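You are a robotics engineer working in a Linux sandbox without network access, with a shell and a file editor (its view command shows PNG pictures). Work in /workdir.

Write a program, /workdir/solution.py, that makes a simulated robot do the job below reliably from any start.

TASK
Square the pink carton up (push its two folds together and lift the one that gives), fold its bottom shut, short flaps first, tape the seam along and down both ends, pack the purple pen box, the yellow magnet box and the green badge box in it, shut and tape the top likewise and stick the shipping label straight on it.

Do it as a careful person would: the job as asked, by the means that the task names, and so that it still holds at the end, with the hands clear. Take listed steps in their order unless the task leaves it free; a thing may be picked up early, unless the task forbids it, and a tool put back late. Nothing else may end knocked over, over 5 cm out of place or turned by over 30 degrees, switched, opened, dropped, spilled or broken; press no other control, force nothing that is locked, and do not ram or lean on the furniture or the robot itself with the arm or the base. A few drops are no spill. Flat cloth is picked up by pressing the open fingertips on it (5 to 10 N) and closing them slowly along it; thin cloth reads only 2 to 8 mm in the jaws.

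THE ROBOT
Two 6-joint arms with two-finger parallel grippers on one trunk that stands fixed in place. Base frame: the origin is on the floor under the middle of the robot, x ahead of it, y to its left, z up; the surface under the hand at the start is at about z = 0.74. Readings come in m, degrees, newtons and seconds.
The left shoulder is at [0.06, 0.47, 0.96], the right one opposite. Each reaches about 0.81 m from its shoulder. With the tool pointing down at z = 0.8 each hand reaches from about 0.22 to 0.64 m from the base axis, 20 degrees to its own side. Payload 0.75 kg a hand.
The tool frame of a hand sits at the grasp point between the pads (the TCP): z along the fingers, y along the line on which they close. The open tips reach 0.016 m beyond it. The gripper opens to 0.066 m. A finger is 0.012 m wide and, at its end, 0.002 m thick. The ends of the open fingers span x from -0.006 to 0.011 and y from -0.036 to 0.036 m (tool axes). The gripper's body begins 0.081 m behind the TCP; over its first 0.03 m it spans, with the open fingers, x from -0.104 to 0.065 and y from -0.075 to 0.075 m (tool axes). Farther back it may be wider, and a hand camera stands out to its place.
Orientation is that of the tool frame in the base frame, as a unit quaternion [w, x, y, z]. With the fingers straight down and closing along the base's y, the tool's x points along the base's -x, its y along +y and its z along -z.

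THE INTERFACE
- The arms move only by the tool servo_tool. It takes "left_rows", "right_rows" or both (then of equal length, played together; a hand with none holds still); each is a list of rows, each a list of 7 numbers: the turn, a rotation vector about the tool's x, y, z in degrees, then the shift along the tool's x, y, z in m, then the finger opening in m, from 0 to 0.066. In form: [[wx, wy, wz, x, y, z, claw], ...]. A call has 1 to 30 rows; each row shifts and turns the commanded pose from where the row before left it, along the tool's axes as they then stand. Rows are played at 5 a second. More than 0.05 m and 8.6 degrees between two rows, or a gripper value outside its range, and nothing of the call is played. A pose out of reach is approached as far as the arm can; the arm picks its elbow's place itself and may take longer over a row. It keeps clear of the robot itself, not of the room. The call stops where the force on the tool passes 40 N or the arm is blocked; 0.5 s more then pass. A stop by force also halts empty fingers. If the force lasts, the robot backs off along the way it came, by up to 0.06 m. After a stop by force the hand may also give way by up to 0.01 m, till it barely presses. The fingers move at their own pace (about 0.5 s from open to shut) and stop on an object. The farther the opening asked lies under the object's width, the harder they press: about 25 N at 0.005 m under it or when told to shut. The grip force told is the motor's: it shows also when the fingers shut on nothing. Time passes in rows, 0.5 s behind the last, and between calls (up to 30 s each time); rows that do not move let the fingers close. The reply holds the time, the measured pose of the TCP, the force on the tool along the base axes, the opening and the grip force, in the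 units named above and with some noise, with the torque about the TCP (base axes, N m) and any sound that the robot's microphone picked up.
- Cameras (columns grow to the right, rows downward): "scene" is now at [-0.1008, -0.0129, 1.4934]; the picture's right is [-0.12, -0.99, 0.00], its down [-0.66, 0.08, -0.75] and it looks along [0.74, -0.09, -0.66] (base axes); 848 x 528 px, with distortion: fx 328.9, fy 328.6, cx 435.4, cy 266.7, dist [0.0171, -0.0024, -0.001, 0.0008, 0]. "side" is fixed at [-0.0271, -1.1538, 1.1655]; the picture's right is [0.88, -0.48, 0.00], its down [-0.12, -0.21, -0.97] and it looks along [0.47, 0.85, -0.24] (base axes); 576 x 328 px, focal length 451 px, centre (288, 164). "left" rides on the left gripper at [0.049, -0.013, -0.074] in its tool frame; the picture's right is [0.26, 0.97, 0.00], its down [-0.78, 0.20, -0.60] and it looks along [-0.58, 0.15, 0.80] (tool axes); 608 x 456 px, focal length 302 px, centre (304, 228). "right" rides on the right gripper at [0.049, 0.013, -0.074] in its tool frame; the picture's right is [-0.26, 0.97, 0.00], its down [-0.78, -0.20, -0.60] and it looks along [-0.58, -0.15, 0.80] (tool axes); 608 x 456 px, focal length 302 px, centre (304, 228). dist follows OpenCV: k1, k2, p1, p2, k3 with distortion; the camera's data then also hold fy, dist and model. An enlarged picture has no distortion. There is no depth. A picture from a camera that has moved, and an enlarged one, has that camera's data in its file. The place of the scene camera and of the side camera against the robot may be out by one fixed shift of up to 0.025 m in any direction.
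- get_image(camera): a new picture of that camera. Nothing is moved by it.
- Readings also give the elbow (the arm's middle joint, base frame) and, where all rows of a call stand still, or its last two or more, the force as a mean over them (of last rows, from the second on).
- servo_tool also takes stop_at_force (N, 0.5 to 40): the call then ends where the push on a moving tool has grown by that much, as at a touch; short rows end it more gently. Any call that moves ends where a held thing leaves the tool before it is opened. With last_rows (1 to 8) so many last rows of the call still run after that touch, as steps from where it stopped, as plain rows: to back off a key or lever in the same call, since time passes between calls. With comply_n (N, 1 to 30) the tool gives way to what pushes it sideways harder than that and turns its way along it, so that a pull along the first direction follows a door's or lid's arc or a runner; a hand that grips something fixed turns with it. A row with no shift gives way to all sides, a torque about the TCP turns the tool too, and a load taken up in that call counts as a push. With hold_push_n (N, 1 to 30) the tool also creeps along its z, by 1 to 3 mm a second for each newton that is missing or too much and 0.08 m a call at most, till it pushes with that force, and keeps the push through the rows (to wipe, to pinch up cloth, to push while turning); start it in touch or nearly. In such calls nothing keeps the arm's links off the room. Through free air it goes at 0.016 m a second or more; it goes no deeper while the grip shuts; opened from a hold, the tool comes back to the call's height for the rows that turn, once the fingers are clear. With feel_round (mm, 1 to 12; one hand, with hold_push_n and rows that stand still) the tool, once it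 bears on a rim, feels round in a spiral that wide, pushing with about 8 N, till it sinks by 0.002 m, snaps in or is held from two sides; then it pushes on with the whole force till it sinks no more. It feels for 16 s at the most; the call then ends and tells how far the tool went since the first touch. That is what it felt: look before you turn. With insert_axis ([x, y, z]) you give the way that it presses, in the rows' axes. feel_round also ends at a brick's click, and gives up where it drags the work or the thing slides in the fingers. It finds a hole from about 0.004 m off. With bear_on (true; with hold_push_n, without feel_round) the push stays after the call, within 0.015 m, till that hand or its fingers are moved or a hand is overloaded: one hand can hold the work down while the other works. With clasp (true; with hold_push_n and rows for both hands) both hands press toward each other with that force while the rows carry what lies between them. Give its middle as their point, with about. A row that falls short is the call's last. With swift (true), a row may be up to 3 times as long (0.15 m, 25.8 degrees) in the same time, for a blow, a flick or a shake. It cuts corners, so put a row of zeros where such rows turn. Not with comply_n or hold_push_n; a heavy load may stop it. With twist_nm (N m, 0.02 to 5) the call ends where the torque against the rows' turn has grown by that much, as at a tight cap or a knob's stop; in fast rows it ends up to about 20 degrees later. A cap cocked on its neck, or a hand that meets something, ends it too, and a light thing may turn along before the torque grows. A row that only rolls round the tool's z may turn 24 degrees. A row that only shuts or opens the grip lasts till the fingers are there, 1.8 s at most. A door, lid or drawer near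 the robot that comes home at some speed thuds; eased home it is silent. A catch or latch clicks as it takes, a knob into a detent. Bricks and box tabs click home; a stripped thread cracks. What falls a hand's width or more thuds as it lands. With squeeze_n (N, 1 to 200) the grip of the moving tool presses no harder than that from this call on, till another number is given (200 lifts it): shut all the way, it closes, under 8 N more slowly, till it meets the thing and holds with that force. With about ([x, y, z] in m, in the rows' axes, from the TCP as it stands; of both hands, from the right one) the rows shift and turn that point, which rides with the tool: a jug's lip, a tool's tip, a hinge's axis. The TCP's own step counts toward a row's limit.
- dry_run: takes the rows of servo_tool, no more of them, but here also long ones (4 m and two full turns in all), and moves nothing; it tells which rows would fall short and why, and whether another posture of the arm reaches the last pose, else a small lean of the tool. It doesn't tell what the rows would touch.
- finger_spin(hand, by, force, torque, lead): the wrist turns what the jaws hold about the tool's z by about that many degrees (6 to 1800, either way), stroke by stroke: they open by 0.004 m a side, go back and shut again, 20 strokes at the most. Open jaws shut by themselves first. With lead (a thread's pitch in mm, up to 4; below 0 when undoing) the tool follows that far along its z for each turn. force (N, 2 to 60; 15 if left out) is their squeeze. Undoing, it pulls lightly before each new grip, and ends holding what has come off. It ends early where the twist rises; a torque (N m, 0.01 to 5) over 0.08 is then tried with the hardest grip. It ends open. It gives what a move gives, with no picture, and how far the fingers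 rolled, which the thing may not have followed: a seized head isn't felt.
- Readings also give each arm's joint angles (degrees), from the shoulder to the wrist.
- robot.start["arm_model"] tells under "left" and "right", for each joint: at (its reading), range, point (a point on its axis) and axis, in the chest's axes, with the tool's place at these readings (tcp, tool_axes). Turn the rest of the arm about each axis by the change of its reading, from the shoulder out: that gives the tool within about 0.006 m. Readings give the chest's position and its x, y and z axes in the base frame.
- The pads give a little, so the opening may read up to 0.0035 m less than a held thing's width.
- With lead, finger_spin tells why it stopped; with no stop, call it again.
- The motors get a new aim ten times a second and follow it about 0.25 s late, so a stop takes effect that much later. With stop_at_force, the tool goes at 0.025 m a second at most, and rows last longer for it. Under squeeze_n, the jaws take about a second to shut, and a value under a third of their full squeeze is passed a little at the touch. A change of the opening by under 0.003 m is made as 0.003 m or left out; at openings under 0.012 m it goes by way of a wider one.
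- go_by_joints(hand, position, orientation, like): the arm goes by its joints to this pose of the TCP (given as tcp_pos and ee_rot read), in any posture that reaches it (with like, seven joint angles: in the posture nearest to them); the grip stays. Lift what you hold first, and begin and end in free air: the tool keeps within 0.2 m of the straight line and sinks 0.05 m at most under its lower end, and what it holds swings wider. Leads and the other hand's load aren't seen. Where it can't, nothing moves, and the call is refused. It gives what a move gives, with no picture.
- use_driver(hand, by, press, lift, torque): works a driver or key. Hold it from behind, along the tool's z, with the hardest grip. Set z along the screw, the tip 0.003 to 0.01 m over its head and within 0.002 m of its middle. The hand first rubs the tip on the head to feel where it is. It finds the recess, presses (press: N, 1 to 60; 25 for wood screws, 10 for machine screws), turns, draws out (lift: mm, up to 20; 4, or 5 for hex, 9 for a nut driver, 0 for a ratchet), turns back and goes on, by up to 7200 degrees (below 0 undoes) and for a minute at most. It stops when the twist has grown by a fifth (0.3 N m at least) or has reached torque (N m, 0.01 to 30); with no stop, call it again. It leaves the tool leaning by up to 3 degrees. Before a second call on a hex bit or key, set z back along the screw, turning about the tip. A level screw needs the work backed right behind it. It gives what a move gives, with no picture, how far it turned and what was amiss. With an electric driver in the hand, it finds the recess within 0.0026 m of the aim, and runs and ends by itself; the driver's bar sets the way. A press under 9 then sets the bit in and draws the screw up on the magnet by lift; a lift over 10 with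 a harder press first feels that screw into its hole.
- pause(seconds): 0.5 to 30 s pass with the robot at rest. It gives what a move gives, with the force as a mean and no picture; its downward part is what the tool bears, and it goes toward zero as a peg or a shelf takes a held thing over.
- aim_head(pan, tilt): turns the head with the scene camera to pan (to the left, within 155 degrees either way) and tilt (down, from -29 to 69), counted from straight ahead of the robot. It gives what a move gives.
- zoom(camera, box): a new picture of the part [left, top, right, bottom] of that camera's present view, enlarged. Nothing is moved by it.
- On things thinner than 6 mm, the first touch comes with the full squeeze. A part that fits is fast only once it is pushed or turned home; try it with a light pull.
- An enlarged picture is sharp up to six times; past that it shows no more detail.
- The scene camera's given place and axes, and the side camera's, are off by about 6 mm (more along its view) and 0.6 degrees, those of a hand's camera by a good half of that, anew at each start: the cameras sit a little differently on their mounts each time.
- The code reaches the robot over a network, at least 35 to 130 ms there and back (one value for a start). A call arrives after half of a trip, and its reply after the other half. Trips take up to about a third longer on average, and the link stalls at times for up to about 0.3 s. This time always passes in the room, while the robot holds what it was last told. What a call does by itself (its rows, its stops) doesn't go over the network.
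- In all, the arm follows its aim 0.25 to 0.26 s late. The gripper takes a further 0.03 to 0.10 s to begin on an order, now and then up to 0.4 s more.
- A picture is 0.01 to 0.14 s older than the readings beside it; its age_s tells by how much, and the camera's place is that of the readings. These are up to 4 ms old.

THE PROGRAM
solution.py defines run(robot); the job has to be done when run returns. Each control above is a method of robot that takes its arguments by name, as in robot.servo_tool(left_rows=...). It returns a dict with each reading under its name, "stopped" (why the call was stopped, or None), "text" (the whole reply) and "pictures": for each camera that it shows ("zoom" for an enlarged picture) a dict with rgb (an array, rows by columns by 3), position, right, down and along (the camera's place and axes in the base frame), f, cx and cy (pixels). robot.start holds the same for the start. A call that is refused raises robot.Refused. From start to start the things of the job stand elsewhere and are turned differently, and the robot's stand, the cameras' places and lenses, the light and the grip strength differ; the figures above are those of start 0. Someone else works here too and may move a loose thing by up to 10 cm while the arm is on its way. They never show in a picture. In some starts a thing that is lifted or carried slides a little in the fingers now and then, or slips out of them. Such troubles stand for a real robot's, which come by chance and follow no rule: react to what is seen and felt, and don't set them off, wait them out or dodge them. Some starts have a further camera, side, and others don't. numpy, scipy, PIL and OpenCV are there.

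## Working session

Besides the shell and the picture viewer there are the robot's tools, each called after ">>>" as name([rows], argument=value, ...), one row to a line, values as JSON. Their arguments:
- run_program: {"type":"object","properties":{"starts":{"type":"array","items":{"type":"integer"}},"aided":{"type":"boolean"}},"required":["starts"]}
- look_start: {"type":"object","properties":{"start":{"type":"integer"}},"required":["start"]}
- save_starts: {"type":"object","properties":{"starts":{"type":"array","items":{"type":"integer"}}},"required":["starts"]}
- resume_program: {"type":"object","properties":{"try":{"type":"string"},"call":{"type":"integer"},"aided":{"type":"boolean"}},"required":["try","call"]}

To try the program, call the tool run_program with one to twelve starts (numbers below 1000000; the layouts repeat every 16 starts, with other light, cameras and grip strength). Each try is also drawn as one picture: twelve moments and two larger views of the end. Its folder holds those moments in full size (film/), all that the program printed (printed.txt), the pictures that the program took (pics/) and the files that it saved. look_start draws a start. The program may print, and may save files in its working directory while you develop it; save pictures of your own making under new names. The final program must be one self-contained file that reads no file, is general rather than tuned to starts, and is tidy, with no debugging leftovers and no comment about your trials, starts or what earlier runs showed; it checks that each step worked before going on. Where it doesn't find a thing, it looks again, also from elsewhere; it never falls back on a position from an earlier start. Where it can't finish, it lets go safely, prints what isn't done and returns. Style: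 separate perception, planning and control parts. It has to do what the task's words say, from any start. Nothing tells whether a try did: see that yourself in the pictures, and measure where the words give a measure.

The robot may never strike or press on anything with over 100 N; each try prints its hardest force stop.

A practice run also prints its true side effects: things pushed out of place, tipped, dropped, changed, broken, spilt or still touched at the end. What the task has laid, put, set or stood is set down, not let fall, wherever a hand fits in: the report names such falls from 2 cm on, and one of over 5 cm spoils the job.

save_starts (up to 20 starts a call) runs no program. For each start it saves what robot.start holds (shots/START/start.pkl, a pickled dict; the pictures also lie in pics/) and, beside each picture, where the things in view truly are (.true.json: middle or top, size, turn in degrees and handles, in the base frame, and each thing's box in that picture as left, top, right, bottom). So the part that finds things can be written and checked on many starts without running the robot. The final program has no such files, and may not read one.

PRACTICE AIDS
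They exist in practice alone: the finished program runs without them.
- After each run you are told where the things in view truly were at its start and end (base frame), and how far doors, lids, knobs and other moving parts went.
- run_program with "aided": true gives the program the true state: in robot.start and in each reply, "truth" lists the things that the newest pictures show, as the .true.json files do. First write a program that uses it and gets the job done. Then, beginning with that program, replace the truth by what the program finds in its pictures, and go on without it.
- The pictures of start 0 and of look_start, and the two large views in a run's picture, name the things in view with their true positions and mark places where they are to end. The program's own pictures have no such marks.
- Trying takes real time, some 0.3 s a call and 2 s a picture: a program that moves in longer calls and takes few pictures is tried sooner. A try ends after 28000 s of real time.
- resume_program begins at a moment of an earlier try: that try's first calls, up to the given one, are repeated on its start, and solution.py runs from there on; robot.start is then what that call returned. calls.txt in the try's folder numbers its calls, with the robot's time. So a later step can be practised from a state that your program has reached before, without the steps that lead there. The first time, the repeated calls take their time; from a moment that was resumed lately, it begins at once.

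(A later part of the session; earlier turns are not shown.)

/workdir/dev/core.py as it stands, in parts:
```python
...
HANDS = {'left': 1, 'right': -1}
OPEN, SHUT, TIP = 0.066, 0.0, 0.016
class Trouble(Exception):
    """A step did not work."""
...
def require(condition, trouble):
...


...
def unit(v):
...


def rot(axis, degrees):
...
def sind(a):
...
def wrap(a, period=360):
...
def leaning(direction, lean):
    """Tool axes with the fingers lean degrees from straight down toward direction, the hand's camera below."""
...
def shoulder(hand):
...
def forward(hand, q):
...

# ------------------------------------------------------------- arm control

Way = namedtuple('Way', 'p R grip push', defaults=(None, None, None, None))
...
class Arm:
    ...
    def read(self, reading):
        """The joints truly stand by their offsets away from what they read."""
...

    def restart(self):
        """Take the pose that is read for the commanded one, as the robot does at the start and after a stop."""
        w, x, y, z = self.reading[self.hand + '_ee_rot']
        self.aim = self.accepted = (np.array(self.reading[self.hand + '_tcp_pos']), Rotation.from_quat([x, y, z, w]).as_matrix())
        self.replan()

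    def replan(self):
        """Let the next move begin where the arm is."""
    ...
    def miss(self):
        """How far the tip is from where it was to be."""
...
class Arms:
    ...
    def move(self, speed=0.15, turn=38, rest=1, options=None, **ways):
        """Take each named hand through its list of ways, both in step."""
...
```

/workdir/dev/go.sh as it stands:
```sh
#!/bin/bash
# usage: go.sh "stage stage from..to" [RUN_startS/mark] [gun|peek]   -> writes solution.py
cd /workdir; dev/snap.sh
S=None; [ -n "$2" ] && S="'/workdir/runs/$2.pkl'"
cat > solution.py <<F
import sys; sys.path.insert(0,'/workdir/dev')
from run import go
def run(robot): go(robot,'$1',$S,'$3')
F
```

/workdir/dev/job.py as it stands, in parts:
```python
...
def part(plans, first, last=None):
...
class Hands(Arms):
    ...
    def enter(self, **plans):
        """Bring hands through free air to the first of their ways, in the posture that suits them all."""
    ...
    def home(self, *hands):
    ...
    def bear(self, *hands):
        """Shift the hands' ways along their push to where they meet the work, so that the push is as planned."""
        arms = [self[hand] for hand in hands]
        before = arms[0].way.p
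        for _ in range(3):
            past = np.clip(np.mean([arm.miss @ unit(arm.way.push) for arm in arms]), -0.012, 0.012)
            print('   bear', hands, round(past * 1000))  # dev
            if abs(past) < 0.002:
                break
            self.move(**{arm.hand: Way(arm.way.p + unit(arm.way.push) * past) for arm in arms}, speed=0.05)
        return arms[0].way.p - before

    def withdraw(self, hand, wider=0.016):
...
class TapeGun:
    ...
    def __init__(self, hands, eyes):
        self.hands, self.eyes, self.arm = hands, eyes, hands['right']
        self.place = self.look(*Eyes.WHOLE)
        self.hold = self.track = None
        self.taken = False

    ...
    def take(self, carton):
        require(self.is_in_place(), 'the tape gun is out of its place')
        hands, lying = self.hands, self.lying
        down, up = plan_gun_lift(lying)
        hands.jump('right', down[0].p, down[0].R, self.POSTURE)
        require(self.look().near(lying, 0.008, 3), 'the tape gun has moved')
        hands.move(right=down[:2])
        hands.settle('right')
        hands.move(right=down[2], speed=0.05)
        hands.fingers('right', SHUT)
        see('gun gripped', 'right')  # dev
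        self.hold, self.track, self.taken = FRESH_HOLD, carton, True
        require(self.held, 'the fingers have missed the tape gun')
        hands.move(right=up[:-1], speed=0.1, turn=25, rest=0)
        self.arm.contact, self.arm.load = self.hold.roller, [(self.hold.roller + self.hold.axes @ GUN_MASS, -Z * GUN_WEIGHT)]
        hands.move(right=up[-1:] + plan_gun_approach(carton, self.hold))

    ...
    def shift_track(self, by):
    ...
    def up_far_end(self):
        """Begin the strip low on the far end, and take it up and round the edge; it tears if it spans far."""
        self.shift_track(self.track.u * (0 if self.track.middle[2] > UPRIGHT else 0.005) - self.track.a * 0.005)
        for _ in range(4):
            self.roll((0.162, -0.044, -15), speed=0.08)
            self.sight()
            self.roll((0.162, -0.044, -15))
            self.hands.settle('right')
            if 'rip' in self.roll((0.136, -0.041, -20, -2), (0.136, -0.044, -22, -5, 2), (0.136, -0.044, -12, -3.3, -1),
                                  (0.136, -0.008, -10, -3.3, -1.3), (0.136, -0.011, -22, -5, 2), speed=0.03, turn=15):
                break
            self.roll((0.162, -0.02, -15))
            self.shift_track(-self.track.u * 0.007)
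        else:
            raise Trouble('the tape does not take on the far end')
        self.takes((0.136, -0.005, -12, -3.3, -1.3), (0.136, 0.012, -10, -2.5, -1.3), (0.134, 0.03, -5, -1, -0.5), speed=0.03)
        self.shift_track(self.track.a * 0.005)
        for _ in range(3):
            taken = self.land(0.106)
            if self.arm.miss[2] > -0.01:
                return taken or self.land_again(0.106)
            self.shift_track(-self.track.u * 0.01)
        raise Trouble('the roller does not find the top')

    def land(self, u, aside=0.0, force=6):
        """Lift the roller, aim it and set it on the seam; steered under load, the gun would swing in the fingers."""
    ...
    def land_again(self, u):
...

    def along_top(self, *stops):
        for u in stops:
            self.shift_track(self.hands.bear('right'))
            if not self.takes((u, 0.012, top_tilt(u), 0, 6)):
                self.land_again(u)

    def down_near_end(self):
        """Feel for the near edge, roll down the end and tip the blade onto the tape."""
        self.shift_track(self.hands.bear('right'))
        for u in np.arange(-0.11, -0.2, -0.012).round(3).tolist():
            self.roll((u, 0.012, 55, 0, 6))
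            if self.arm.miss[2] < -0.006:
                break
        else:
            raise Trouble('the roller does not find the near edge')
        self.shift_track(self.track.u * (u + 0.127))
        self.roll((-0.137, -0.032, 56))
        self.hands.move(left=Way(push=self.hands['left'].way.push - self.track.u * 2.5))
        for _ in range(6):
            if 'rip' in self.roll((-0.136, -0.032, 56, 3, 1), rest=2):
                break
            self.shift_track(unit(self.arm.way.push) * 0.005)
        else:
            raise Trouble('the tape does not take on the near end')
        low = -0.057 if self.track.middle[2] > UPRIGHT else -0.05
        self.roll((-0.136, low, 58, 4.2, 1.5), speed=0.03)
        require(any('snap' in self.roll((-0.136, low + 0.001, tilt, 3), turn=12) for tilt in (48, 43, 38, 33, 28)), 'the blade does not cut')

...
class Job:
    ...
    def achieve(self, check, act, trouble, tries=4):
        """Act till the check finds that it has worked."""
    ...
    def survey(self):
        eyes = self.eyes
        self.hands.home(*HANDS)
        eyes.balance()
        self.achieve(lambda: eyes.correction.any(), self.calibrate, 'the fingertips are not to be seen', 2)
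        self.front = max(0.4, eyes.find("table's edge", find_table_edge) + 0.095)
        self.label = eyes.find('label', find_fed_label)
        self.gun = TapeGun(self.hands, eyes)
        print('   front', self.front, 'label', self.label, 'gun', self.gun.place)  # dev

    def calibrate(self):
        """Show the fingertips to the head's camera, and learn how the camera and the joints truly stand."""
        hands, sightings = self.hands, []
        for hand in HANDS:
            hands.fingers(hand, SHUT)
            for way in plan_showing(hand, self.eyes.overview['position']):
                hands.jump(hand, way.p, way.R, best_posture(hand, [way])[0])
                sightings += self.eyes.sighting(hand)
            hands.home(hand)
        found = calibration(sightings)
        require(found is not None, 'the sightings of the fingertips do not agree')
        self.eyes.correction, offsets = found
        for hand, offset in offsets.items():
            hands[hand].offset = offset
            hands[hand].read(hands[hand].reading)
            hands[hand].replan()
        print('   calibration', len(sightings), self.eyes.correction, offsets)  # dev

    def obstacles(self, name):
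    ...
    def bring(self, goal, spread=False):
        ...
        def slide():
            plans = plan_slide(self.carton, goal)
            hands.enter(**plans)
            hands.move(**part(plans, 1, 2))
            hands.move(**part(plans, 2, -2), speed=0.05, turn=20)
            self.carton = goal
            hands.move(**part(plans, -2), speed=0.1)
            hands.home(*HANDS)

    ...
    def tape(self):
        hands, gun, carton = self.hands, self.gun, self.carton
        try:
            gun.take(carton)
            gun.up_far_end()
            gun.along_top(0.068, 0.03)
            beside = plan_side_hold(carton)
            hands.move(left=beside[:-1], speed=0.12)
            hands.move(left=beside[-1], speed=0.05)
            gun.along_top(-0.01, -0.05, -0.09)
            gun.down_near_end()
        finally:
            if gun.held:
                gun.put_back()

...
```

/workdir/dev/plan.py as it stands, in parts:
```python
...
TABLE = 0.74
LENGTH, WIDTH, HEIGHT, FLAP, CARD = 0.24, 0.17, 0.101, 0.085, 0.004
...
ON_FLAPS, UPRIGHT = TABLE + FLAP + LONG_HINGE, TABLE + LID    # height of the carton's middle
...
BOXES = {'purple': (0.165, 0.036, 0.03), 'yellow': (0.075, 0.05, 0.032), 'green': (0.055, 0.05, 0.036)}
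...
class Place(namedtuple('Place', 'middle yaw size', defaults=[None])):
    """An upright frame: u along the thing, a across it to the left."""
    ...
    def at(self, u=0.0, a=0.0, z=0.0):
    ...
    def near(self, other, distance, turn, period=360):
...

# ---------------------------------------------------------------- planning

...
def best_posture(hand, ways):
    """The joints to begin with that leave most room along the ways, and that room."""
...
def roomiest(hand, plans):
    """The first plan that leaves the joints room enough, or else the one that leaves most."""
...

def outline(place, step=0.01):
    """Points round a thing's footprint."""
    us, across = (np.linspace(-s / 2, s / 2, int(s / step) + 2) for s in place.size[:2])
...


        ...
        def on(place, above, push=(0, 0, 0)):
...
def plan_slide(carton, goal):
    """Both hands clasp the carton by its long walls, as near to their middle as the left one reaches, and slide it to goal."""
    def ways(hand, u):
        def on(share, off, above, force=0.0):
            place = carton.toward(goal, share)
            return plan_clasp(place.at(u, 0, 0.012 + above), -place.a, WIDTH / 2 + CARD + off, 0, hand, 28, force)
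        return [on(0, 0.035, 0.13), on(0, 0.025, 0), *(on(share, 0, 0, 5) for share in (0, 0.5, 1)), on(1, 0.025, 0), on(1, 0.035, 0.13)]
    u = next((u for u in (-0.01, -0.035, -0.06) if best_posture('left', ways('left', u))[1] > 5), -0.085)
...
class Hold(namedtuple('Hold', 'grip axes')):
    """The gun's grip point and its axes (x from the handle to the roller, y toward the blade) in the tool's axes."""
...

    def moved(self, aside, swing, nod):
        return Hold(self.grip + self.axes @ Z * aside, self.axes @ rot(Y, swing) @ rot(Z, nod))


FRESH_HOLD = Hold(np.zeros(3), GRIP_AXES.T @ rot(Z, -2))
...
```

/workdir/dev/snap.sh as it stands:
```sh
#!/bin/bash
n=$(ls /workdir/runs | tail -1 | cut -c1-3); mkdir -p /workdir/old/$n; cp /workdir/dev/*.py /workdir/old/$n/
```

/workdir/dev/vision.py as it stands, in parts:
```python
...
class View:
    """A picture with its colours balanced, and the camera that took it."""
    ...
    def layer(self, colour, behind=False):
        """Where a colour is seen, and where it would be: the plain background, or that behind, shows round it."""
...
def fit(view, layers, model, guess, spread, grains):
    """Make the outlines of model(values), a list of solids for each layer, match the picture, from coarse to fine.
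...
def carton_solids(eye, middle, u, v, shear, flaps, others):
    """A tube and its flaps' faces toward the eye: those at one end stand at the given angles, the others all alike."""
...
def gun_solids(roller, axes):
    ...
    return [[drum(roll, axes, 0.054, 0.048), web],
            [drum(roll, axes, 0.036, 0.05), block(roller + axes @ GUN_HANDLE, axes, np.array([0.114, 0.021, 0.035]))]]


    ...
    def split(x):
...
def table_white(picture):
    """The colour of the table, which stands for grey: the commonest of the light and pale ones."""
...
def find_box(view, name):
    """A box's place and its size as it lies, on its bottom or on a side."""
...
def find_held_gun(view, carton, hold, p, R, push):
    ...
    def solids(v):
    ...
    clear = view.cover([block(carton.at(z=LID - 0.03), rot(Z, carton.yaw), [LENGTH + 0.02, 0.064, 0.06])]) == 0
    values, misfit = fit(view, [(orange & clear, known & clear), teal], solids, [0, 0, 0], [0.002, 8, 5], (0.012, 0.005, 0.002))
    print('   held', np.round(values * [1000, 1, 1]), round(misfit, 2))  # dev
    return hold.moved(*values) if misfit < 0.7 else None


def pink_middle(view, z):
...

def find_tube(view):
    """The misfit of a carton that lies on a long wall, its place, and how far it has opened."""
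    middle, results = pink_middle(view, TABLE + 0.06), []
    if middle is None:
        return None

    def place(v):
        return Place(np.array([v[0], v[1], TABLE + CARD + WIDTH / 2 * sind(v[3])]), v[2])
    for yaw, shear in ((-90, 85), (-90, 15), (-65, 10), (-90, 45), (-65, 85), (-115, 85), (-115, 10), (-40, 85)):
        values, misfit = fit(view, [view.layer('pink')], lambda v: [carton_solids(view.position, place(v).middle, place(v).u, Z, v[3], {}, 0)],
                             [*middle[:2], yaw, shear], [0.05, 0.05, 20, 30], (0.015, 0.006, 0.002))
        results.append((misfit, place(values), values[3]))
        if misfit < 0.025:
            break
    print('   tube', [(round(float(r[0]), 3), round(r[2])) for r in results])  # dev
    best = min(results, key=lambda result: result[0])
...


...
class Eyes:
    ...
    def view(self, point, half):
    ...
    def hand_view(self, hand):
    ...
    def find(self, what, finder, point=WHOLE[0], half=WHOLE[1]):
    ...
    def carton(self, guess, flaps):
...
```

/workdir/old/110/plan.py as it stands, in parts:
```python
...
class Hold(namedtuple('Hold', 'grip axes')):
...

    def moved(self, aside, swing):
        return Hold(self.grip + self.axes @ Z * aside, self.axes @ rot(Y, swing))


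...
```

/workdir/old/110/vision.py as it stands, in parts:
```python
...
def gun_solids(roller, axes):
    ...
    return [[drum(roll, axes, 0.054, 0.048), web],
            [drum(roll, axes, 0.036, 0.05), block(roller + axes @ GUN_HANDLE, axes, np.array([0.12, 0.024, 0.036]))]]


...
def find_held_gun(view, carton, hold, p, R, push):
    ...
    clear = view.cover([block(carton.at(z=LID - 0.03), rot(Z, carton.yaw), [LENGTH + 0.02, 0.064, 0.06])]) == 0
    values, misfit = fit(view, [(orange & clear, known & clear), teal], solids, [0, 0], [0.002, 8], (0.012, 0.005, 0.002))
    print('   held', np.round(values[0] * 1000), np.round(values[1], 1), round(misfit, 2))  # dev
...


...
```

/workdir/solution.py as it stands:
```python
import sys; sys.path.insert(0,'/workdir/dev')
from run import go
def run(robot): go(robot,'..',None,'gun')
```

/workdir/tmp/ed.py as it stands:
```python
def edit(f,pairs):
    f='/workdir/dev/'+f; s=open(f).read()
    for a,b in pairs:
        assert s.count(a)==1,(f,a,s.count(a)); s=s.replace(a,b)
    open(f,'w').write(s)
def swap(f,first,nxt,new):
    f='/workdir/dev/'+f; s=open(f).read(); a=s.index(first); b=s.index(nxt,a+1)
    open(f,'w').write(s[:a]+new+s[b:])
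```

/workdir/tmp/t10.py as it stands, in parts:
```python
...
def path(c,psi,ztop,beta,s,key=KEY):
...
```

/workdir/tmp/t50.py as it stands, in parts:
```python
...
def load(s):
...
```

View /workdir/tmp/s.png

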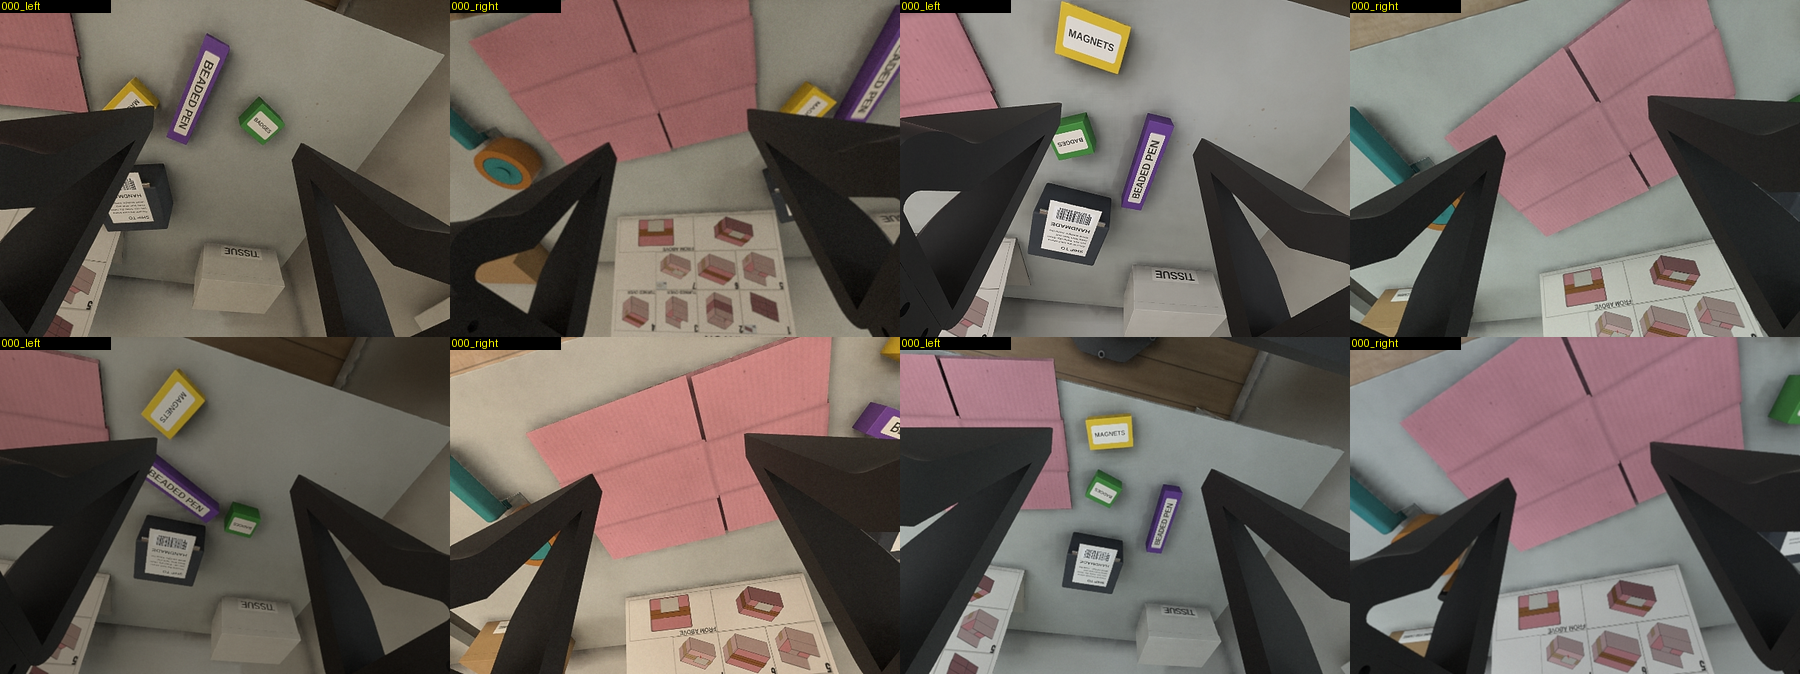

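```bash
cd /workdir; cat > tmp/t90.py <<'E'
import sys,pickle,re,time; sys.path.insert(0,'/workdir/dev')
from vision import *
import numpy as np
np.set_printoptions(precision=3,suppress=True,linewidth=200)
for run in ('101_start32','108_start33','108_start36','111_start34','111_start37'):
    st=pickle.load(open(f'shots/{run.split("start")[1]}/start.pkl','rb'))
    log=open(f'runs/{run}/log.txt').read()
    off={h:np.array(eval(re.search(f"'{h}': array\\((.*?)\\)",log).group(1))) for h in HANDS}
    m=re.search(r'tube Place\(middle=array\((.*?)\), yaw=(.*?),',log); mid,yaw=np.array(eval(m.group(1))),float(m.group(2))
    def hv(hand,q6=0):
        q=np.array(st[hand+'_joint angles'])[[0,1,3,4,5,6]]; o=off[hand].copy(); o[5]=q6
        p,R=forward(hand,q); p2,R2=forward(hand,q+o); pic=st['pictures'][hand]
        return View({**pic,**{k:R2@R.T@pic[k] for k in('right','down','along')},'position':p2+R2@R.T@(pic['position']-p)},table_white(pic))
    v=hv('right'); t=time.time()
    def place(x): return Place(np.array([x[0],x[1],TABLE+CARD+x[3]]),x[2])
    vals,mis=fit(v,[v.layer('pink')],lambda x:[carton_solids(v.position,place(x).middle,place(x).u,Z,0.5,{},0)],[*mid[:2],yaw,0],[.02,.02,6,.005],(0.015,0.006,0.002))
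    print(run,'head',mid,round(yaw,1),'hand',vals,round(mis,3),'dyaw %.1f'%(vals[2]-yaw),'%.1fs'%(time.time()-t))
    import json
    tr=json.load(open(f'shots/{run.split("start")[1]}/pics/000_left.true.json'))
    v=hv('left')
    for name in BOXES:
        b=find_box(v,name); T=[t for t in (tr if isinstance(tr,list) else tr['things']) if name in t['name']]
        if b and T: print('    ',name,np.round((b.middle-T[0]['centre'])*1000), round(wrap(b.yaw-T[0].get('turn',T[0].get('yaw',0)),90),1))
E
python3 tmp/t90.py; head -c 600 shots/37/pics/000_left.true.json
```

```text
101_start32 head [ 0.467 -0.192  0.745] -93.6 hand [  0.47   -0.194 -92.193  -0.002] 0.005 dyaw 1.4 0.1s
     purple [-7. -5.  0.] -1.9
     yellow [-11.  -3.   0.] -2.8
     green [-10.  -8.   0.] -1.7
108_start33 head [ 0.482 -0.206  0.744] -85.0 hand [  0.478  -0.215 -87.628   0.001] 0.003 dyaw -2.6 0.1s
     purple [-10.   1.   0.] 0.1
     yellow [-5.  4.  0.] -1.5
     green [-10.  -1.   0.] -4.9
108_start36 head [ 0.425 -0.195  0.746] -77.9 hand [  0.43   -0.198 -78.185  -0.002] 0.004 dyaw -0.3 0.1s
     purple [-8. 13.  0.] 2.5
     yellow [-4.  4.  0.] 2.5
     green [-2.  8.  0.] 2.6
111_start34 head [ 0.468 -0.211  0.745] -69.5 hand [  0.47   -0.226 -73.306   0.002] 0.006 dyaw -3.8 0.1s
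     purple [-10.   9.   0.] 3.5
     yellow [-2.  1.  0.] 3.5
     green [-4.  9.  0.] 3.0
111_start37 head [ 0.413 -0.204  0.745] -81.0 hand [  0.411  -0.205 -85.725  -0.005] 0.004 dyaw -4.7 0.1s
     purple [-3. -1.  0.] -1.5
     yellow [-6. -2.  0.] -2.2
     green [-1. -2.  0.] -1.8
{"time_s": 0.0, "things": [{"name": "pink carton", "centre": [0.401, -0.122, 0.742], "size": [0.24, 0.101, 0.004], "yaw": -82.0, "tilt": 0, "foot_top_z": [0.74, 0.743], "box": [91, 0, 110, 81]}, {"name": "purple pen box", "centre": [0.436, 0.176, 0.755], "size": [0.165, 0.036, 0.03], "yaw": -10.0, "tilt": 0, "foot_top_z": [0.74, 0.77], "box": [225, 45, 311, 196]}, {"name": "pink carton inside", "top": [0.357, -0.128, 0.828], "size": [0.228, 0.158], "yaw": -82.0}, {"name": "yellow magnet box", "centre": [0.483, 0.081, 0.756], "size": [0.075, 0.05, 0.032], "yaw": -35.0, "tilt": 0, "foot_top_z": 
```

```bash
cd /workdir; cat > tmp/e1.py <<'E'
import sys; sys.path.insert(0,'/workdir/tmp')
from ed import *
edit('plan.py',[
("""    def moved(self, aside, swing, nod):
        return Hold(self.grip + self.axes @ Z * aside, self.axes @ rot(Y, swing) @ rot(Z, nod))""",
"""    def moved(self, aside, swing):
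        return Hold(self.grip + self.axes @ Z * aside, self.axes @ rot(Y, swing))"""),
("""def outline(place, step=0.01):""",
"""def plan_overlook(hand, point):
    \"\"\"The hand points straight down, and its camera looks at a point on the table.\"\"\"
    toward = unit((point - shoulder(hand)) * [1, 1, 0])
    return roomiest(hand, ([Way(point - toward * back + Z * 0.25, leaning(toward, 0), OPEN)] for back in (0.19, 0.24, 0.29, 0.34)))


def outline(place, step=0.01):"""),
("place.at(u, 0, 0.012 + above), -place.a, WIDTH / 2 + CARD + off, 0, hand, 28, force)","place.at(u, 0, 0.025 + above), -place.a, WIDTH / 2 + CARD + off, 0, hand, 16, force)"),
("*(on(share, 0, 0, 5) for share in (0, 0.5, 1))","*(on(share, 0, 0, 6.5) for share in (0, 0.5, 1))"),
])
edit('vision.py',[
("np.array([0.114, 0.021, 0.035])","np.array([0.12, 0.024, 0.036])"),
("solids, [0, 0, 0], [0.002, 8, 5], (0.012","solids, [0, 0], [0.002, 8], (0.012"),
("values * [1000, 1, 1]","values * [1000, 1]"),
("""def find_tube(view):
    \"\"\"The misfit of a carton that lies on a long wall, its place, and how far it has opened.\"\"\"
    middle, results = pink_middle(view, TABLE + 0.06), []
    if middle is None:
        return None

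    def place(v):
        return Place(np.array([v[0], v[1], TABLE + CARD + WIDTH / 2 * sind(v[3])]), v[2])
    for yaw, shear in ((-90, 85), (-90, 15), (-65, 10), (-90, 45), (-65, 85), (-115, 85), (-115, 10), (-40, 85)):
        values, misfit = fit(view, [view.layer('pink')], lambda v: [carton_solids(view.position, place(v).middle, place(v).u, Z, v[3], {}, 0)],
                             [*middle[:2], yaw, shear], [0.05, 0.05, 20, 30], (0.015, 0.006, 0.002))
        results.append((misfit, place(values), values[3]))
        if misfit < 0.025:
            break
""","""def match_tube(view, middle, yaw, opening, doubt=30):
    \"\"\"The misfit of a carton that lies on a long wall, its place, and how far it has opened.\"\"\"
    def place(v):
        return Place(np.array([v[0], v[1], TABLE + CARD + WIDTH / 2 * sind(v[3])]), v[2])
    values, misfit = fit(view, [view.layer('pink')], lambda v: [carton_solids(view.position, place(v).middle, place(v).u, Z, v[3], {}, 0)],
                         [*middle[:2], yaw, opening], [0.05, 0.05, 20, doubt], (0.015, 0.006, 0.002))
    return misfit, place(values), values[3]


def find_tube(view):
    middle, results = pink_middle(view, TABLE + 0.06), []
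    if middle is None:
        return None
    for yaw, opening in ((-90, 85), (-90, 15), (-65, 10), (-90, 45), (-65, 85), (-115, 85), (-115, 10), (-40, 85)):
        results.append(match_tube(view, middle, yaw, opening))
        if results[-1][0] < 0.025:
            break
"""),
])
edit('job.py',[
("""        self.achieve(lambda: eyes.correction.any(), self.calibrate, 'the fingertips are not to be seen', 2)
""","""        self.achieve(lambda: eyes.correction.any(), self.calibrate, 'the fingertips are not to be seen', 2)
        for hand in HANDS:
            self.achieve(lambda: self.hands[hand].offset[5], partial(self.calibrate_roll, hand), f'the {hand} camera does not see the carton', 3)
"""),
("""            hands[hand].offset = offset
            hands[hand].read(hands[hand].reading)
            hands[hand].replan()
        print('   calibration', len(sightings), self.eyes.correction, offsets)  # dev
""","""            hands[hand].correct(np.r_[offset[:5], 0])
        print('   calibration', len(sightings), self.eyes.correction, offsets)  # dev

    def calibrate_roll(self, hand):
        \"\"\"The hand's camera sees the carton turned by as much as the last joint is off.\"\"\"
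        hands, eyes = self.hands, self.eyes
        _, tube, opening = eyes.find('carton', find_tube)
        hands.enter(**{hand: plan_overlook(hand, tube.middle)})
        misfit, seen, _ = match_tube(eyes.hand_view(hand), tube.middle, tube.yaw, opening, 1)
        hands.home(hand)
        print('   roll offset', hand, round(misfit, 3), np.round((seen.middle - tube.middle) * 1000), round(seen.yaw - tube.yaw, 1))  # dev
        require(misfit < 0.06 and seen.near(tube, 0.05, 10) and eyes.find('carton', find_tube)[1].near(tube, 0.006, 1.5), 'the cameras do not agree')
        hands[hand].correct(np.r_[np.zeros(5), HANDS[hand] * wrap(tube.yaw - seen.yaw)])
"""),
("""        for _ in range(3):
            taken = self.land(0.106)
            if self.arm.miss[2] > -0.01:
                return taken or self.land_again(0.106)
            self.shift_track(-self.track.u * 0.01)
        raise Trouble('the roller does not find the top')
""","""        for _ in range(3):
            taken = self.land(0.1)
            if self.arm.miss[2] > -0.008:
                break
            self.shift_track(-self.track.u * 0.01)
        if not taken:
            self.land_again(0.1)
"""),
("""    def along_top(self, *stops):
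        for u in stops:
            self.shift_track(self.hands.bear('right'))
""","""    def bear(self):
        self.shift_track(self.hands.bear('right'))
        require(self.track.middle[2] > self.level - 0.024, 'the roller is not on the top')

    def along_top(self, *stops):
        for u in stops:
            self.bear()
"""),
("""        self.shift_track(self.hands.bear('right'))
        for u in np.arange""","""        self.bear()
        for u in np.arange"""),
("self.hold, self.track, self.taken = FRESH_HOLD, carton, True","self.hold, self.track, self.level, self.taken = FRESH_HOLD, carton, carton.middle[2], True"),
("self.hold = self.track = None","self.hold = self.track = self.level = None"),
("(0 if self.track.middle[2] > UPRIGHT else 0.005)","(0 if self.level > UPRIGHT else 0.005)"),
("low = -0.057 if self.track.middle[2] > UPRIGHT else -0.05","low = -0.057 if self.level > UPRIGHT else -0.05"),
("gun.along_top(0.068, 0.03)","gun.along_top(0.065, 0.03)"),
("""            hands.move(**part(plans, 1, 2))
            hands.move(**part(plans, 2, -2), speed=0.05, turn=20)
""","""            hands.move(**part(plans, 1, 2))
            hands.move(**part(plans, 2, 3), speed=0.04)
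            hands.bear(*HANDS)
            hands.move(**part(plans, 3, -2), speed=0.05, turn=20)
"""),
])
edit('core.py',[("""    def restart(self):""","""    def correct(self, offset):
        self.offset = self.offset + offset
        self.read(self.reading)
        self.replan()

    def restart(self):""")])
E
python3 tmp/e1.py; grep -n "track \[" runs/111_start34/log.txt | grep "0.012" | sed 's/.*roll (\([-0-9.]*\),0.012.*track \(\[[^]]*\]\).*/\1 \2/' | tr '\n' ';' | cut -c1-1500; cat tmp/t81.py
```

```text
0.106 [0 0 0];0.106 [0 0 0];0.106 [0 0 0];0.106 [0 0 0];0.106 [0 0 0];0.068 [ -2   0 -31];0.068 [ -2   0 -31];0.03 [ -3   0 -41];0.03 [ -3   0 -41];-0.01 [ -2   0 -29];-0.05 [ -2   0 -33];-0.09 [ -2   0 -35];-0.11 [ -2   0 -38];-0.122 [ -2   0 -38];-0.134 [ -2   0 -38];-0.146 [ -2   0 -38];0.106 [0 0 0];0.106 [-10   0   0];0.106 [-20   0   0];0.106 [0 0 0];0.106 [-10   0   0];0.106 [-20   0   0];0.106 [0 0 0];0.106 [-10   0   0];0.068 [-11   0  -9];0.068 [-11   0  -9];0.03 [-11   0  -9];-0.01 [-11   0 -12];-0.05 [-11   0 -12];-0.09 [-11   0 -10];-0.11 [-11   0 -10];-0.122 [-11   0 -10];0.106 [5 0 0];0.106 [-5  0  0];0.106 [-5  0  0];0.106 [-5  0  0];0.106 [-5  0  0];0.106 [-5  0  0];0.068 [ -6   0 -10];0.03 [ -6   0 -10];-0.01 [ -6   0 -10];-0.05 [ -6   0 -10];-0.09 [ -6   0 -10];-0.11 [ -6   0 -10];-0.122 [ -6   0 -10];
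import sys; sys.path.insert(0,'/workdir/dev')
from job import *
for H in (ON_FLAPS,UPRIGHT):
  for front in (0.4,0.425):
    goal=Place(np.array([front,-0.105,H]),-23)
    print(H,front,[[round(best_posture(h,plan_slide(Place(np.array([x,y,H]),yaw),goal,h))[1]) for h in HANDS] for x,y,yaw in ((.36,-.13,-11),(.40,-.04,-11),(.44,-.1,-35),(.37,-.09,-23),(.42,-.14,-30))])
    r=[]
    for st in ((0.136,-0.044,-22,-5,2),(0.136,-0.011,-22,-5,2)):
        w=plan_gun_approach(goal,FRESH_HOLD)+[plan_tape(goal,FRESH_HOLD,0.162,-0.044,-15),plan_tape(goal,FRESH_HOLD,*st)]
        q=inverse('right',w[0].p,w[0].R,np.array(TapeGun.POSTURE)); 
        for x in w: q=inverse('right',x.p,x.R,q)
        r.append(np.round(q))
    print(r)
```

```bash
cd /workdir; cat > tmp/t81.py <<'E'
import sys; sys.path.insert(0,'/workdir/dev')
from job import *
for H in (ON_FLAPS,UPRIGHT):
  for front in (0.4,0.425):
    goal=Place(np.array([front,-0.105,H]),-23)
    print(H,front,[[round(best_posture(h,w)[1]) for h,w in plan_slide(Place(np.array([x,y,H]),yaw),goal).items()] for x,y,yaw in ((.36,-.13,-11),(.40,-.04,-11),(.44,-.1,-35),(.37,-.09,-23),(.42,-.14,-30),(.34,-.08,-20))])
for p in ((.41,-.2),(.5,-.2),(.42,-.25),(.48,-.12)):
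    print([(np.round(plan_overlook(h,np.r_[p,.745])[0].p,2),round(best_posture(h,plan_overlook(h,np.r_[p,.745]))[1])) for h in HANDS])
E
python3 tmp/t81.py
cat > dev/build.py <<'E'
"""Joins the development files into one self-contained solution."""
import re, sys
D='/workdir/dev/'
def text(name):
    lines=[l for l in open(D+name).read().split('\n') if not l.endswith('# dev') and not re.match(r'(from \S+ )?import ',l)]
    return '\n'.join(lines).strip('\n')+'\n'
core,plan,vision,job=map(text,('core.py','plan.py','vision.py','job.py'))
def cut(s,title):
    i=re.search(r'^# -+ '+re.escape(title),s,re.M).start(); return s[:i],s[i:]
basics,control=cut(core,'arm control')
shapes,planning=cut(plan,'planning')
head='''"""Squares a carton up, tapes its bottom, packs three boxes in it, tapes its top and labels it.

The parts: geometry and kinematics; the things' shapes; perception (matching those shapes to pictures);
planning (the poses for each move); control (the arms, the tape gun and the steps of the job).
"""
from collections import namedtuple
from functools import partial
from itertools import product

import cv2
import numpy as np
from scipy.ndimage import binary_fill_holes
from scipy.optimize import least_squares
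from scipy.spatial.transform import Rotation

'''
s=head+'\n\n'.join(p.strip('\n')+'\n' for p in (basics,shapes,vision,planning,control,job))
s=re.sub(r'\n{4,}','\n\n\n',s)
s=re.sub(r'([^\n])\n\n(def |class )',r'\1\n\n\n\2',s); s=re.sub(r'(# -+ [^\n]*|# (?:the things|finding things)[^\n]*)\n\n\n',r'\1\n\n',s)
open(sys.argv[1] if len(sys.argv)>1 else '/workdir/solution.py','w').write(s)
print(len(s.split('\n')),'lines')
E
python3 dev/build.py tmp/built.py; python3 -c "import sys; sys.path.insert(0,'tmp'); import built"; python3 -m pyflakes tmp/built.py 2>&1 | head
```

```text
0.8765 0.4 [[19, 29], [19, 29], [14, 19], [19, 24], [6, 22], [19, 22]]
0.8765 0.425 [[14, 14], [14, 14], [14, 22], [14, 24], [6, 22], [14, 22]]
0.7935 0.4 [[9, 28], [9, 28], [4, 18], [9, 24], [9, 16], [9, 21]]
0.7935 0.425 [[9, 26], [9, 29], [4, 22], [9, 20], [9, 16], [9, 18]]
[(array([0.3 , 0.01, 1.  ]), 28), (array([ 0.26, -0.32,  1.  ]), 49)]
[(array([0.34, 0.04, 1.  ]), 30), (array([ 0.34, -0.3 ,  1.  ]), 49)]
[(array([0.29, 0.01, 1.  ]), 28), (array([ 0.26, -0.35,  1.  ]), 49)]
[(array([0.37, 0.03, 1.  ]), 18), (array([ 0.33, -0.24,  1.  ]), 48)]
1967 lines
python3.13: No module named pyflakes
```

```bash
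cd /workdir; dev/go.sh ".." "" gun
```

```text
(no output)
```

>>> run_program(starts=[37,38,39], aided=true)

```text
start 37: the program ran to its end; ended at 967 s after 564 calls; force stops 0; side effects: none; picture: runs/113_start37/film.png
truly, at the start (base frame, m): pink carton middle [0.401, -0.122, 0.742], turned -82.0 degrees; purple pen box middle [0.436, 0.176, 0.755], turned -10.0 degrees; pink carton inside top [0.357, -0.128, 0.828], turned -82.0 degrees; yellow magnet box middle [0.483, 0.081, 0.756], turned -35.0 degrees; green badge box middle [0.449, 0.291, 0.758], turned 64.0 degrees; shipping label middle [0.629, 0.096, 0.815], turned -72.0 degrees; pink carton left bottom flap middle [0.307, -0.1, 0.749], turned to 0.0 degrees (shut 90.0, open 0.0); pink carton left wall middle [0.396, -0.087, 0.749], turned to 2.0 degrees (shut 90.0, open 0.0); pink carton front bottom flap middle [0.308, -0.135, 0.742], turned to 0.0 degrees (shut 90.0, open 0.0); pink carton left top flap middle [0.485, -0.074, 0.749], turned to 0.0 degrees (shut 90.0, open 0.0); pink carton front top flap middle [0.494, -0.108, 0.742], turned to 0.0 degrees (shut 90.0, open 0.0); pink carton back bottom flap middle [0.332, -0.303, 0.752], turned to 0.0 degrees (shut 90.0, open 0.0); pink carton back wall middle [0.425, -0.29, 0.752], turned to 178.0 degrees (shut 90.0, open 0.0); pink carton right bottom flap middle [0.341, -0.337, 0.745], turned to -0.0 degrees (shut 90.0, open 0.0); pink carton right wall middle [0.43, -0.325, 0.745], turned to 2.0 degrees (shut 90.0, open 0.0); pink carton back top flap middle [0.518, -0.276, 0.752], turned to 0.0 degrees (shut 90.0, open 0.0)
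truly, at the end (base frame, m): pink carton middle [0.366, -0.187, 0.792], turned 156.0 degrees; purple pen box middle [0.355, -0.128, 0.762], turned -24.0 degrees; pink carton inside top [0.401, -0.108, 0.748], turned 156.0 degrees; yellow magnet box middle [0.363, -0.05, 0.763], turned -23.0 degrees; green badge box middle [0.427, -0.076, 0.764], turned 158.0 degrees; shipping label middle [0.387, -0.143, 0.845], turned -113.0 degrees; teal tape gun middle [0.492, -0.512, 0.769], turned 10.0 degrees; pink carton front top flap middle [0.383, -0.148, 0.843], turned to 90.3 degrees (shut 90.0, open 0.0); pink carton left top flap middle [0.47, -0.14, 0.834], turned to 97.0 degrees (shut 90.0, open 0.0)
truly, parts that move: pink carton left bottom flap turns from 90 (shut) to 0 (open) degrees: 0 at the start, 0 to 148.3 on the way, 89.7 at the end; pink carton left wall turns from 90 (shut) to 0 (open) degrees: 2 at the start, 2 to 135 on the way, 87.7 at the end; pink carton front bottom flap turns from 90 (shut) to 0 (open) degrees: 0 at the start, -38 to 90.3 on the way, 90 at the end; pink carton left top flap turns from 90 (shut) to 0 (open) degrees: 0 at the start, 0 to 158.8 on the way, 97 at the end; pink carton front top flap turns from 90 (shut) to 0 (open) degrees: 0 at the start, -42.4 to 90.4 on the way, 90.3 at the end; pink carton back bottom flap turns from 90 (shut) to 0 (open) degrees: 0 at the start, -41.1 to 90.4 on the way, 90 at the end; pink carton back wall turns from 90 (shut) to 0 (open) degrees: 178 at the start, 45 to 178 on the way, 92.3 at the end; pink carton right bottom flap turns from 90 (shut) to 0 (open) degrees: -0 at the start, -0 to 158.6 on the way, 89.7 at the end
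Setback: the blade does not cut
MARK tidy_gun call 564 t 966

start 38: the program ran to its end; ended at 939 s after 553 calls; force stops 0; side effects: none; picture: runs/113_start38/film.png
truly, at the start (base frame, m): pink carton middle [0.434, -0.126, 0.742], turned -59.0 degrees; purple pen box middle [0.445, 0.173, 0.755], turned -1.0 degrees; pink carton inside top [0.395, -0.148, 0.828], turned -59.0 degrees; yellow magnet box middle [0.475, 0.267, 0.756], turned -1.0 degrees; green badge box middle [0.362, 0.057, 0.758], turned -71.0 degrees; shipping label middle [0.613, 0.137, 0.815], turned -75.0 degrees; pink carton left bottom flap middle [0.339, -0.142, 0.749], turned to 0.0 degrees (shut 90.0, open 0.0); pink carton front bottom flap middle [0.353, -0.174, 0.742], turned to 0.0 degrees (shut 90.0, open 0.0); pink carton left wall middle [0.416, -0.095, 0.749], turned to 2.0 degrees (shut 90.0, open 0.0); label feeder middle [0.638, 0.144, 0.777], turned -75.0 degrees; pink carton left top flap middle [0.493, -0.049, 0.749], turned to 0.0 degrees (shut 90.0, open 0.0); pink carton front top flap middle [0.514, -0.078, 0.742], turned to 0.0 degrees (shut 90.0, open 0.0); pink carton back bottom flap middle [0.44, -0.32, 0.752], turned to 0.0 degrees (shut 90.0, open 0.0); pink carton back wall middle [0.521, -0.272, 0.752], turned to 178.0 degrees (shut 90.0, open 0.0)
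truly, at the end (base frame, m): pink carton middle [0.367, -0.18, 0.792], turned 161.0 degrees; purple pen box middle [0.349, -0.12, 0.762], turned -17.0 degrees; pink carton inside top [0.395, -0.097, 0.748], turned 161.0 degrees; yellow magnet box middle [0.353, -0.044, 0.763], turned -18.0 degrees; green badge box middle [0.425, -0.07, 0.764], turned -18.0 degrees; shipping label middle [0.381, -0.13, 0.845], turned -108.0 degrees; teal tape gun middle [0.488, -0.517, 0.769], turned 7.0 degrees; pink carton front top flap middle [0.381, -0.139, 0.843], turned to 90.2 degrees (shut 90.0, open 0.0)
truly, parts that move: pink carton left bottom flap turns from 90 (shut) to 0 (open) degrees: 0 at the start, 0 to 152.8 on the way, 89.7 at the end; pink carton front bottom flap turns from 90 (shut) to 0 (open) degrees: 0 at the start, -39.8 to 90.4 on the way, 90 at the end; pink carton left wall turns from 90 (shut) to 0 (open) degrees: 2 at the start, 2 to 135 on the way, 87.7 at the end; pink carton left top flap turns from 90 (shut) to 0 (open) degrees: 0 at the start, -0.3 to 158 on the way, 96.5 at the end; pink carton front top flap turns from 90 (shut) to 0 (open) degrees: 0 at the start, -44.3 to 90.4 on the way, 90.2 at the end; pink carton back bottom flap turns from 90 (shut) to 0 (open) degrees: 0 at the start, -42.7 to 90.5 on the way, 90 at the end; pink carton back wall turns from 90 (shut) to 0 (open) degrees: 178 at the start, 45 to 178 on the way, 92.3 at the end; pink carton right bottom flap turns from 90 (shut) to 0 (open) degrees: -0 at the start, -0 to 159.1 on the way, 89.7 at the end
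/workdir/dev/cart.py:17: UserWarning: Optimal rotation is not uniquely or poorly defined for the given sets of vectors.
  R=Rot.align_vectors(B-B.mean(0),A-A.mean(0))[0].as_matrix(); c=B.mean(0)-R@A.mean(0)
Setback: the purple box has moved
MARK tidy_gun call 553 t 939

start 39: the program ran to its end; ended at 932 s after 559 calls; force stops 0; side effects: none; picture: runs/113_start39/film.png
truly, at the start (base frame, m): pink carton middle [0.409, -0.148, 0.742], turned -80.0 degrees; purple pen box middle [0.479, 0.257, 0.755], turned -38.0 degrees; pink carton inside top [0.365, -0.156, 0.828], turned -80.0 degrees; yellow magnet box middle [0.356, 0.043, 0.756], turned -151.0 degrees; green badge box middle [0.513, 0.071, 0.758], turned 86.0 degrees; shipping label middle [0.626, 0.142, 0.815], turned -78.0 degrees; pink carton left bottom flap middle [0.314, -0.13, 0.749], turned to 0.0 degrees (shut 90.0, open 0.0); pink carton front bottom flap middle [0.317, -0.165, 0.742], turned to 0.0 degrees (shut 90.0, open 0.0); pink carton left wall middle [0.403, -0.114, 0.749], turned to 2.0 degrees (shut 90.0, open 0.0); pink carton back bottom flap middle [0.347, -0.332, 0.752], turned to 0.0 degrees (shut 90.0, open 0.0); label feeder middle [0.651, 0.147, 0.777], turned -78.0 degrees; pink carton back wall middle [0.439, -0.315, 0.752], turned to 178.0 degrees (shut 90.0, open 0.0); pink carton left top flap middle [0.491, -0.098, 0.749], turned to 0.0 degrees (shut 90.0, open 0.0); pink carton front top flap middle [0.501, -0.132, 0.742], turned to 0.0 degrees (shut 90.0, open 0.0); pink carton right bottom flap middle [0.357, -0.366, 0.745], turned to -0.0 degrees (shut 90.0, open 0.0); pink carton right wall middle [0.446, -0.35, 0.745], turned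 to 2.0 degrees (shut 90.0, open 0.0)
truly, at the end (base frame, m): pink carton middle [0.364, -0.18, 0.792], turned 158.0 degrees; purple pen box middle [0.35, -0.117, 0.762], turned -23.0 degrees; pink carton inside top [0.396, -0.099, 0.748], turned 158.0 degrees; yellow magnet box middle [0.358, -0.043, 0.763], turned 159.0 degrees; green badge box middle [0.423, -0.071, 0.764], turned 158.0 degrees; shipping label middle [0.38, -0.13, 0.845], turned -111.0 degrees; teal tape gun middle [0.486, -0.512, 0.769], turned 13.0 degrees; pink carton front top flap middle [0.38, -0.14, 0.843], turned to 90.3 degrees (shut 90.0, open 0.0); pink carton left top flap middle [0.466, -0.129, 0.834], turned to 96.8 degrees (shut 90.0, open 0.0)
truly, parts that move: pink carton left bottom flap turns from 90 (shut) to 0 (open) degrees: 0 at the start, 0 to 152 on the way, 89.7 at the end; pink carton front bottom flap turns from 90 (shut) to 0 (open) degrees: 0 at the start, -40 to 90.4 on the way, 90 at the end; pink carton left wall turns from 90 (shut) to 0 (open) degrees: 2 at the start, 2 to 135 on the way, 87.7 at the end; pink carton back bottom flap turns from 90 (shut) to 0 (open) degrees: 0 at the start, -43.1 to 90.5 on the way, 90 at the end; pink carton back wall turns from 90 (shut) to 0 (open) degrees: 178 at the start, 45 to 178 on the way, 92.3 at the end; pink carton left top flap turns from 90 (shut) to 0 (open) degrees: 0 at the start, 0 to 158.7 on the way, 96.8 at the end; pink carton front top flap turns from 90 (shut) to 0 (open) degrees: 0 at the start, -44.1 to 90.4 on the way, 90.3 at the end; pink carton right bottom flap turns from 90 (shut) to 0 (open) degrees: -0 at the start, -0 to 159.1 on the way, 89.7 at the end
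MARK tidy_gun call 559 t 932
```

```bash
cd /workdir
for s in 37 38 39; do echo == $s; grep -h "roll offset\|Setback\|box in\|label on\|   room" runs/113_start$s/log.txt | cut -c1-170; done; ls runs/113_start37/film
```

```text
== 37
   roll offset left 0.006 [-5. -6.  1.] -1.5
   roll offset right 0.014 [10. -9. -1.] -4.8
Setback: the blade does not cut
   box in        L [343 -10 766] miss [1 3 0] F [0 1 4] gap 35.1 call 342
   box in        L [344  61 771] miss [ 0 -1  3] F [-1  1  7] gap 48.8 call 360
   box in        L [415  38 771] miss [1 1 1] F [-2  2  2] gap 48.8 call 379
   room left 5
   label on carton None Place(middle=array([ 0.397, -0.104,  0.793]), yaw=-22.949348129640857, size=(0.248, 0.17800000000000002))
   room left 5
   label on carton Place(middle=array([ 0.386, -0.141,  0.847]), yaw=-22.800845269062037, size=None) Place(middle=array([ 0.399, -0.108,  0.793]), yaw=-21.450431601973218
== 38
   roll offset left 0.021 [-13.  -9.   2.] -0.8
   roll offset right 0.014 [-3. -4.  1.] -1.1
Setback: the purple box has moved
   box in        L [341  -8 767] miss [2 3 0] F [1 0 2] gap 35.2 call 338
   box in        L [342  64 767] miss [ 0  0 -1] F [1 0 2] gap 49.2 call 356
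   box in        L [412  35 771] miss [ 0 -5  0] F [-2  3  4] gap 48.9 call 374
   label on carton None Place(middle=array([ 0.403, -0.096,  0.793]), yaw=-18.60670088072046, size=(0.248, 0.17800000000000002))
   label on carton Place(middle=array([ 0.391, -0.131,  0.847]), yaw=-18.093558884807095, size=None) Place(middle=array([ 0.397, -0.095,  0.793]), yaw=-17.359996792004754
== 39
   roll offset left 0.008 [-2.  1. -0.] 1.3
   roll offset right 0.012 [-1.  3.  1.] 0.5
   box in        L [341 -11 767] miss [1 1 0] F [0 1 5] gap 35.1 call 343
   box in        L [342  63 769] miss [0 0 0] F [2 0 5] gap 49.1 call 361
   box in        L [412  36 770] miss [ 0 -2  0] F [ 0 -1  2] gap 48.8 call 379
   room left 5
   label on carton None Place(middle=array([ 0.397, -0.104,  0.793]), yaw=-22.122983764620564, size=(0.248, 0.17800000000000002))
   label on carton Place(middle=array([ 0.382, -0.137,  0.847]), yaw=-21.71395209725128, size=None) Place(middle=array([ 0.394, -0.103,  0.793]), yaw=-20.24283911147225, 
00_0s.png
01_36s.png
02_72s.png
03_121s.png
04_170s.png
05_246s.png
06_354s.png
07_492s.png
08_640s.png
09_819s.png
10_958s.png
11_967s.png
```

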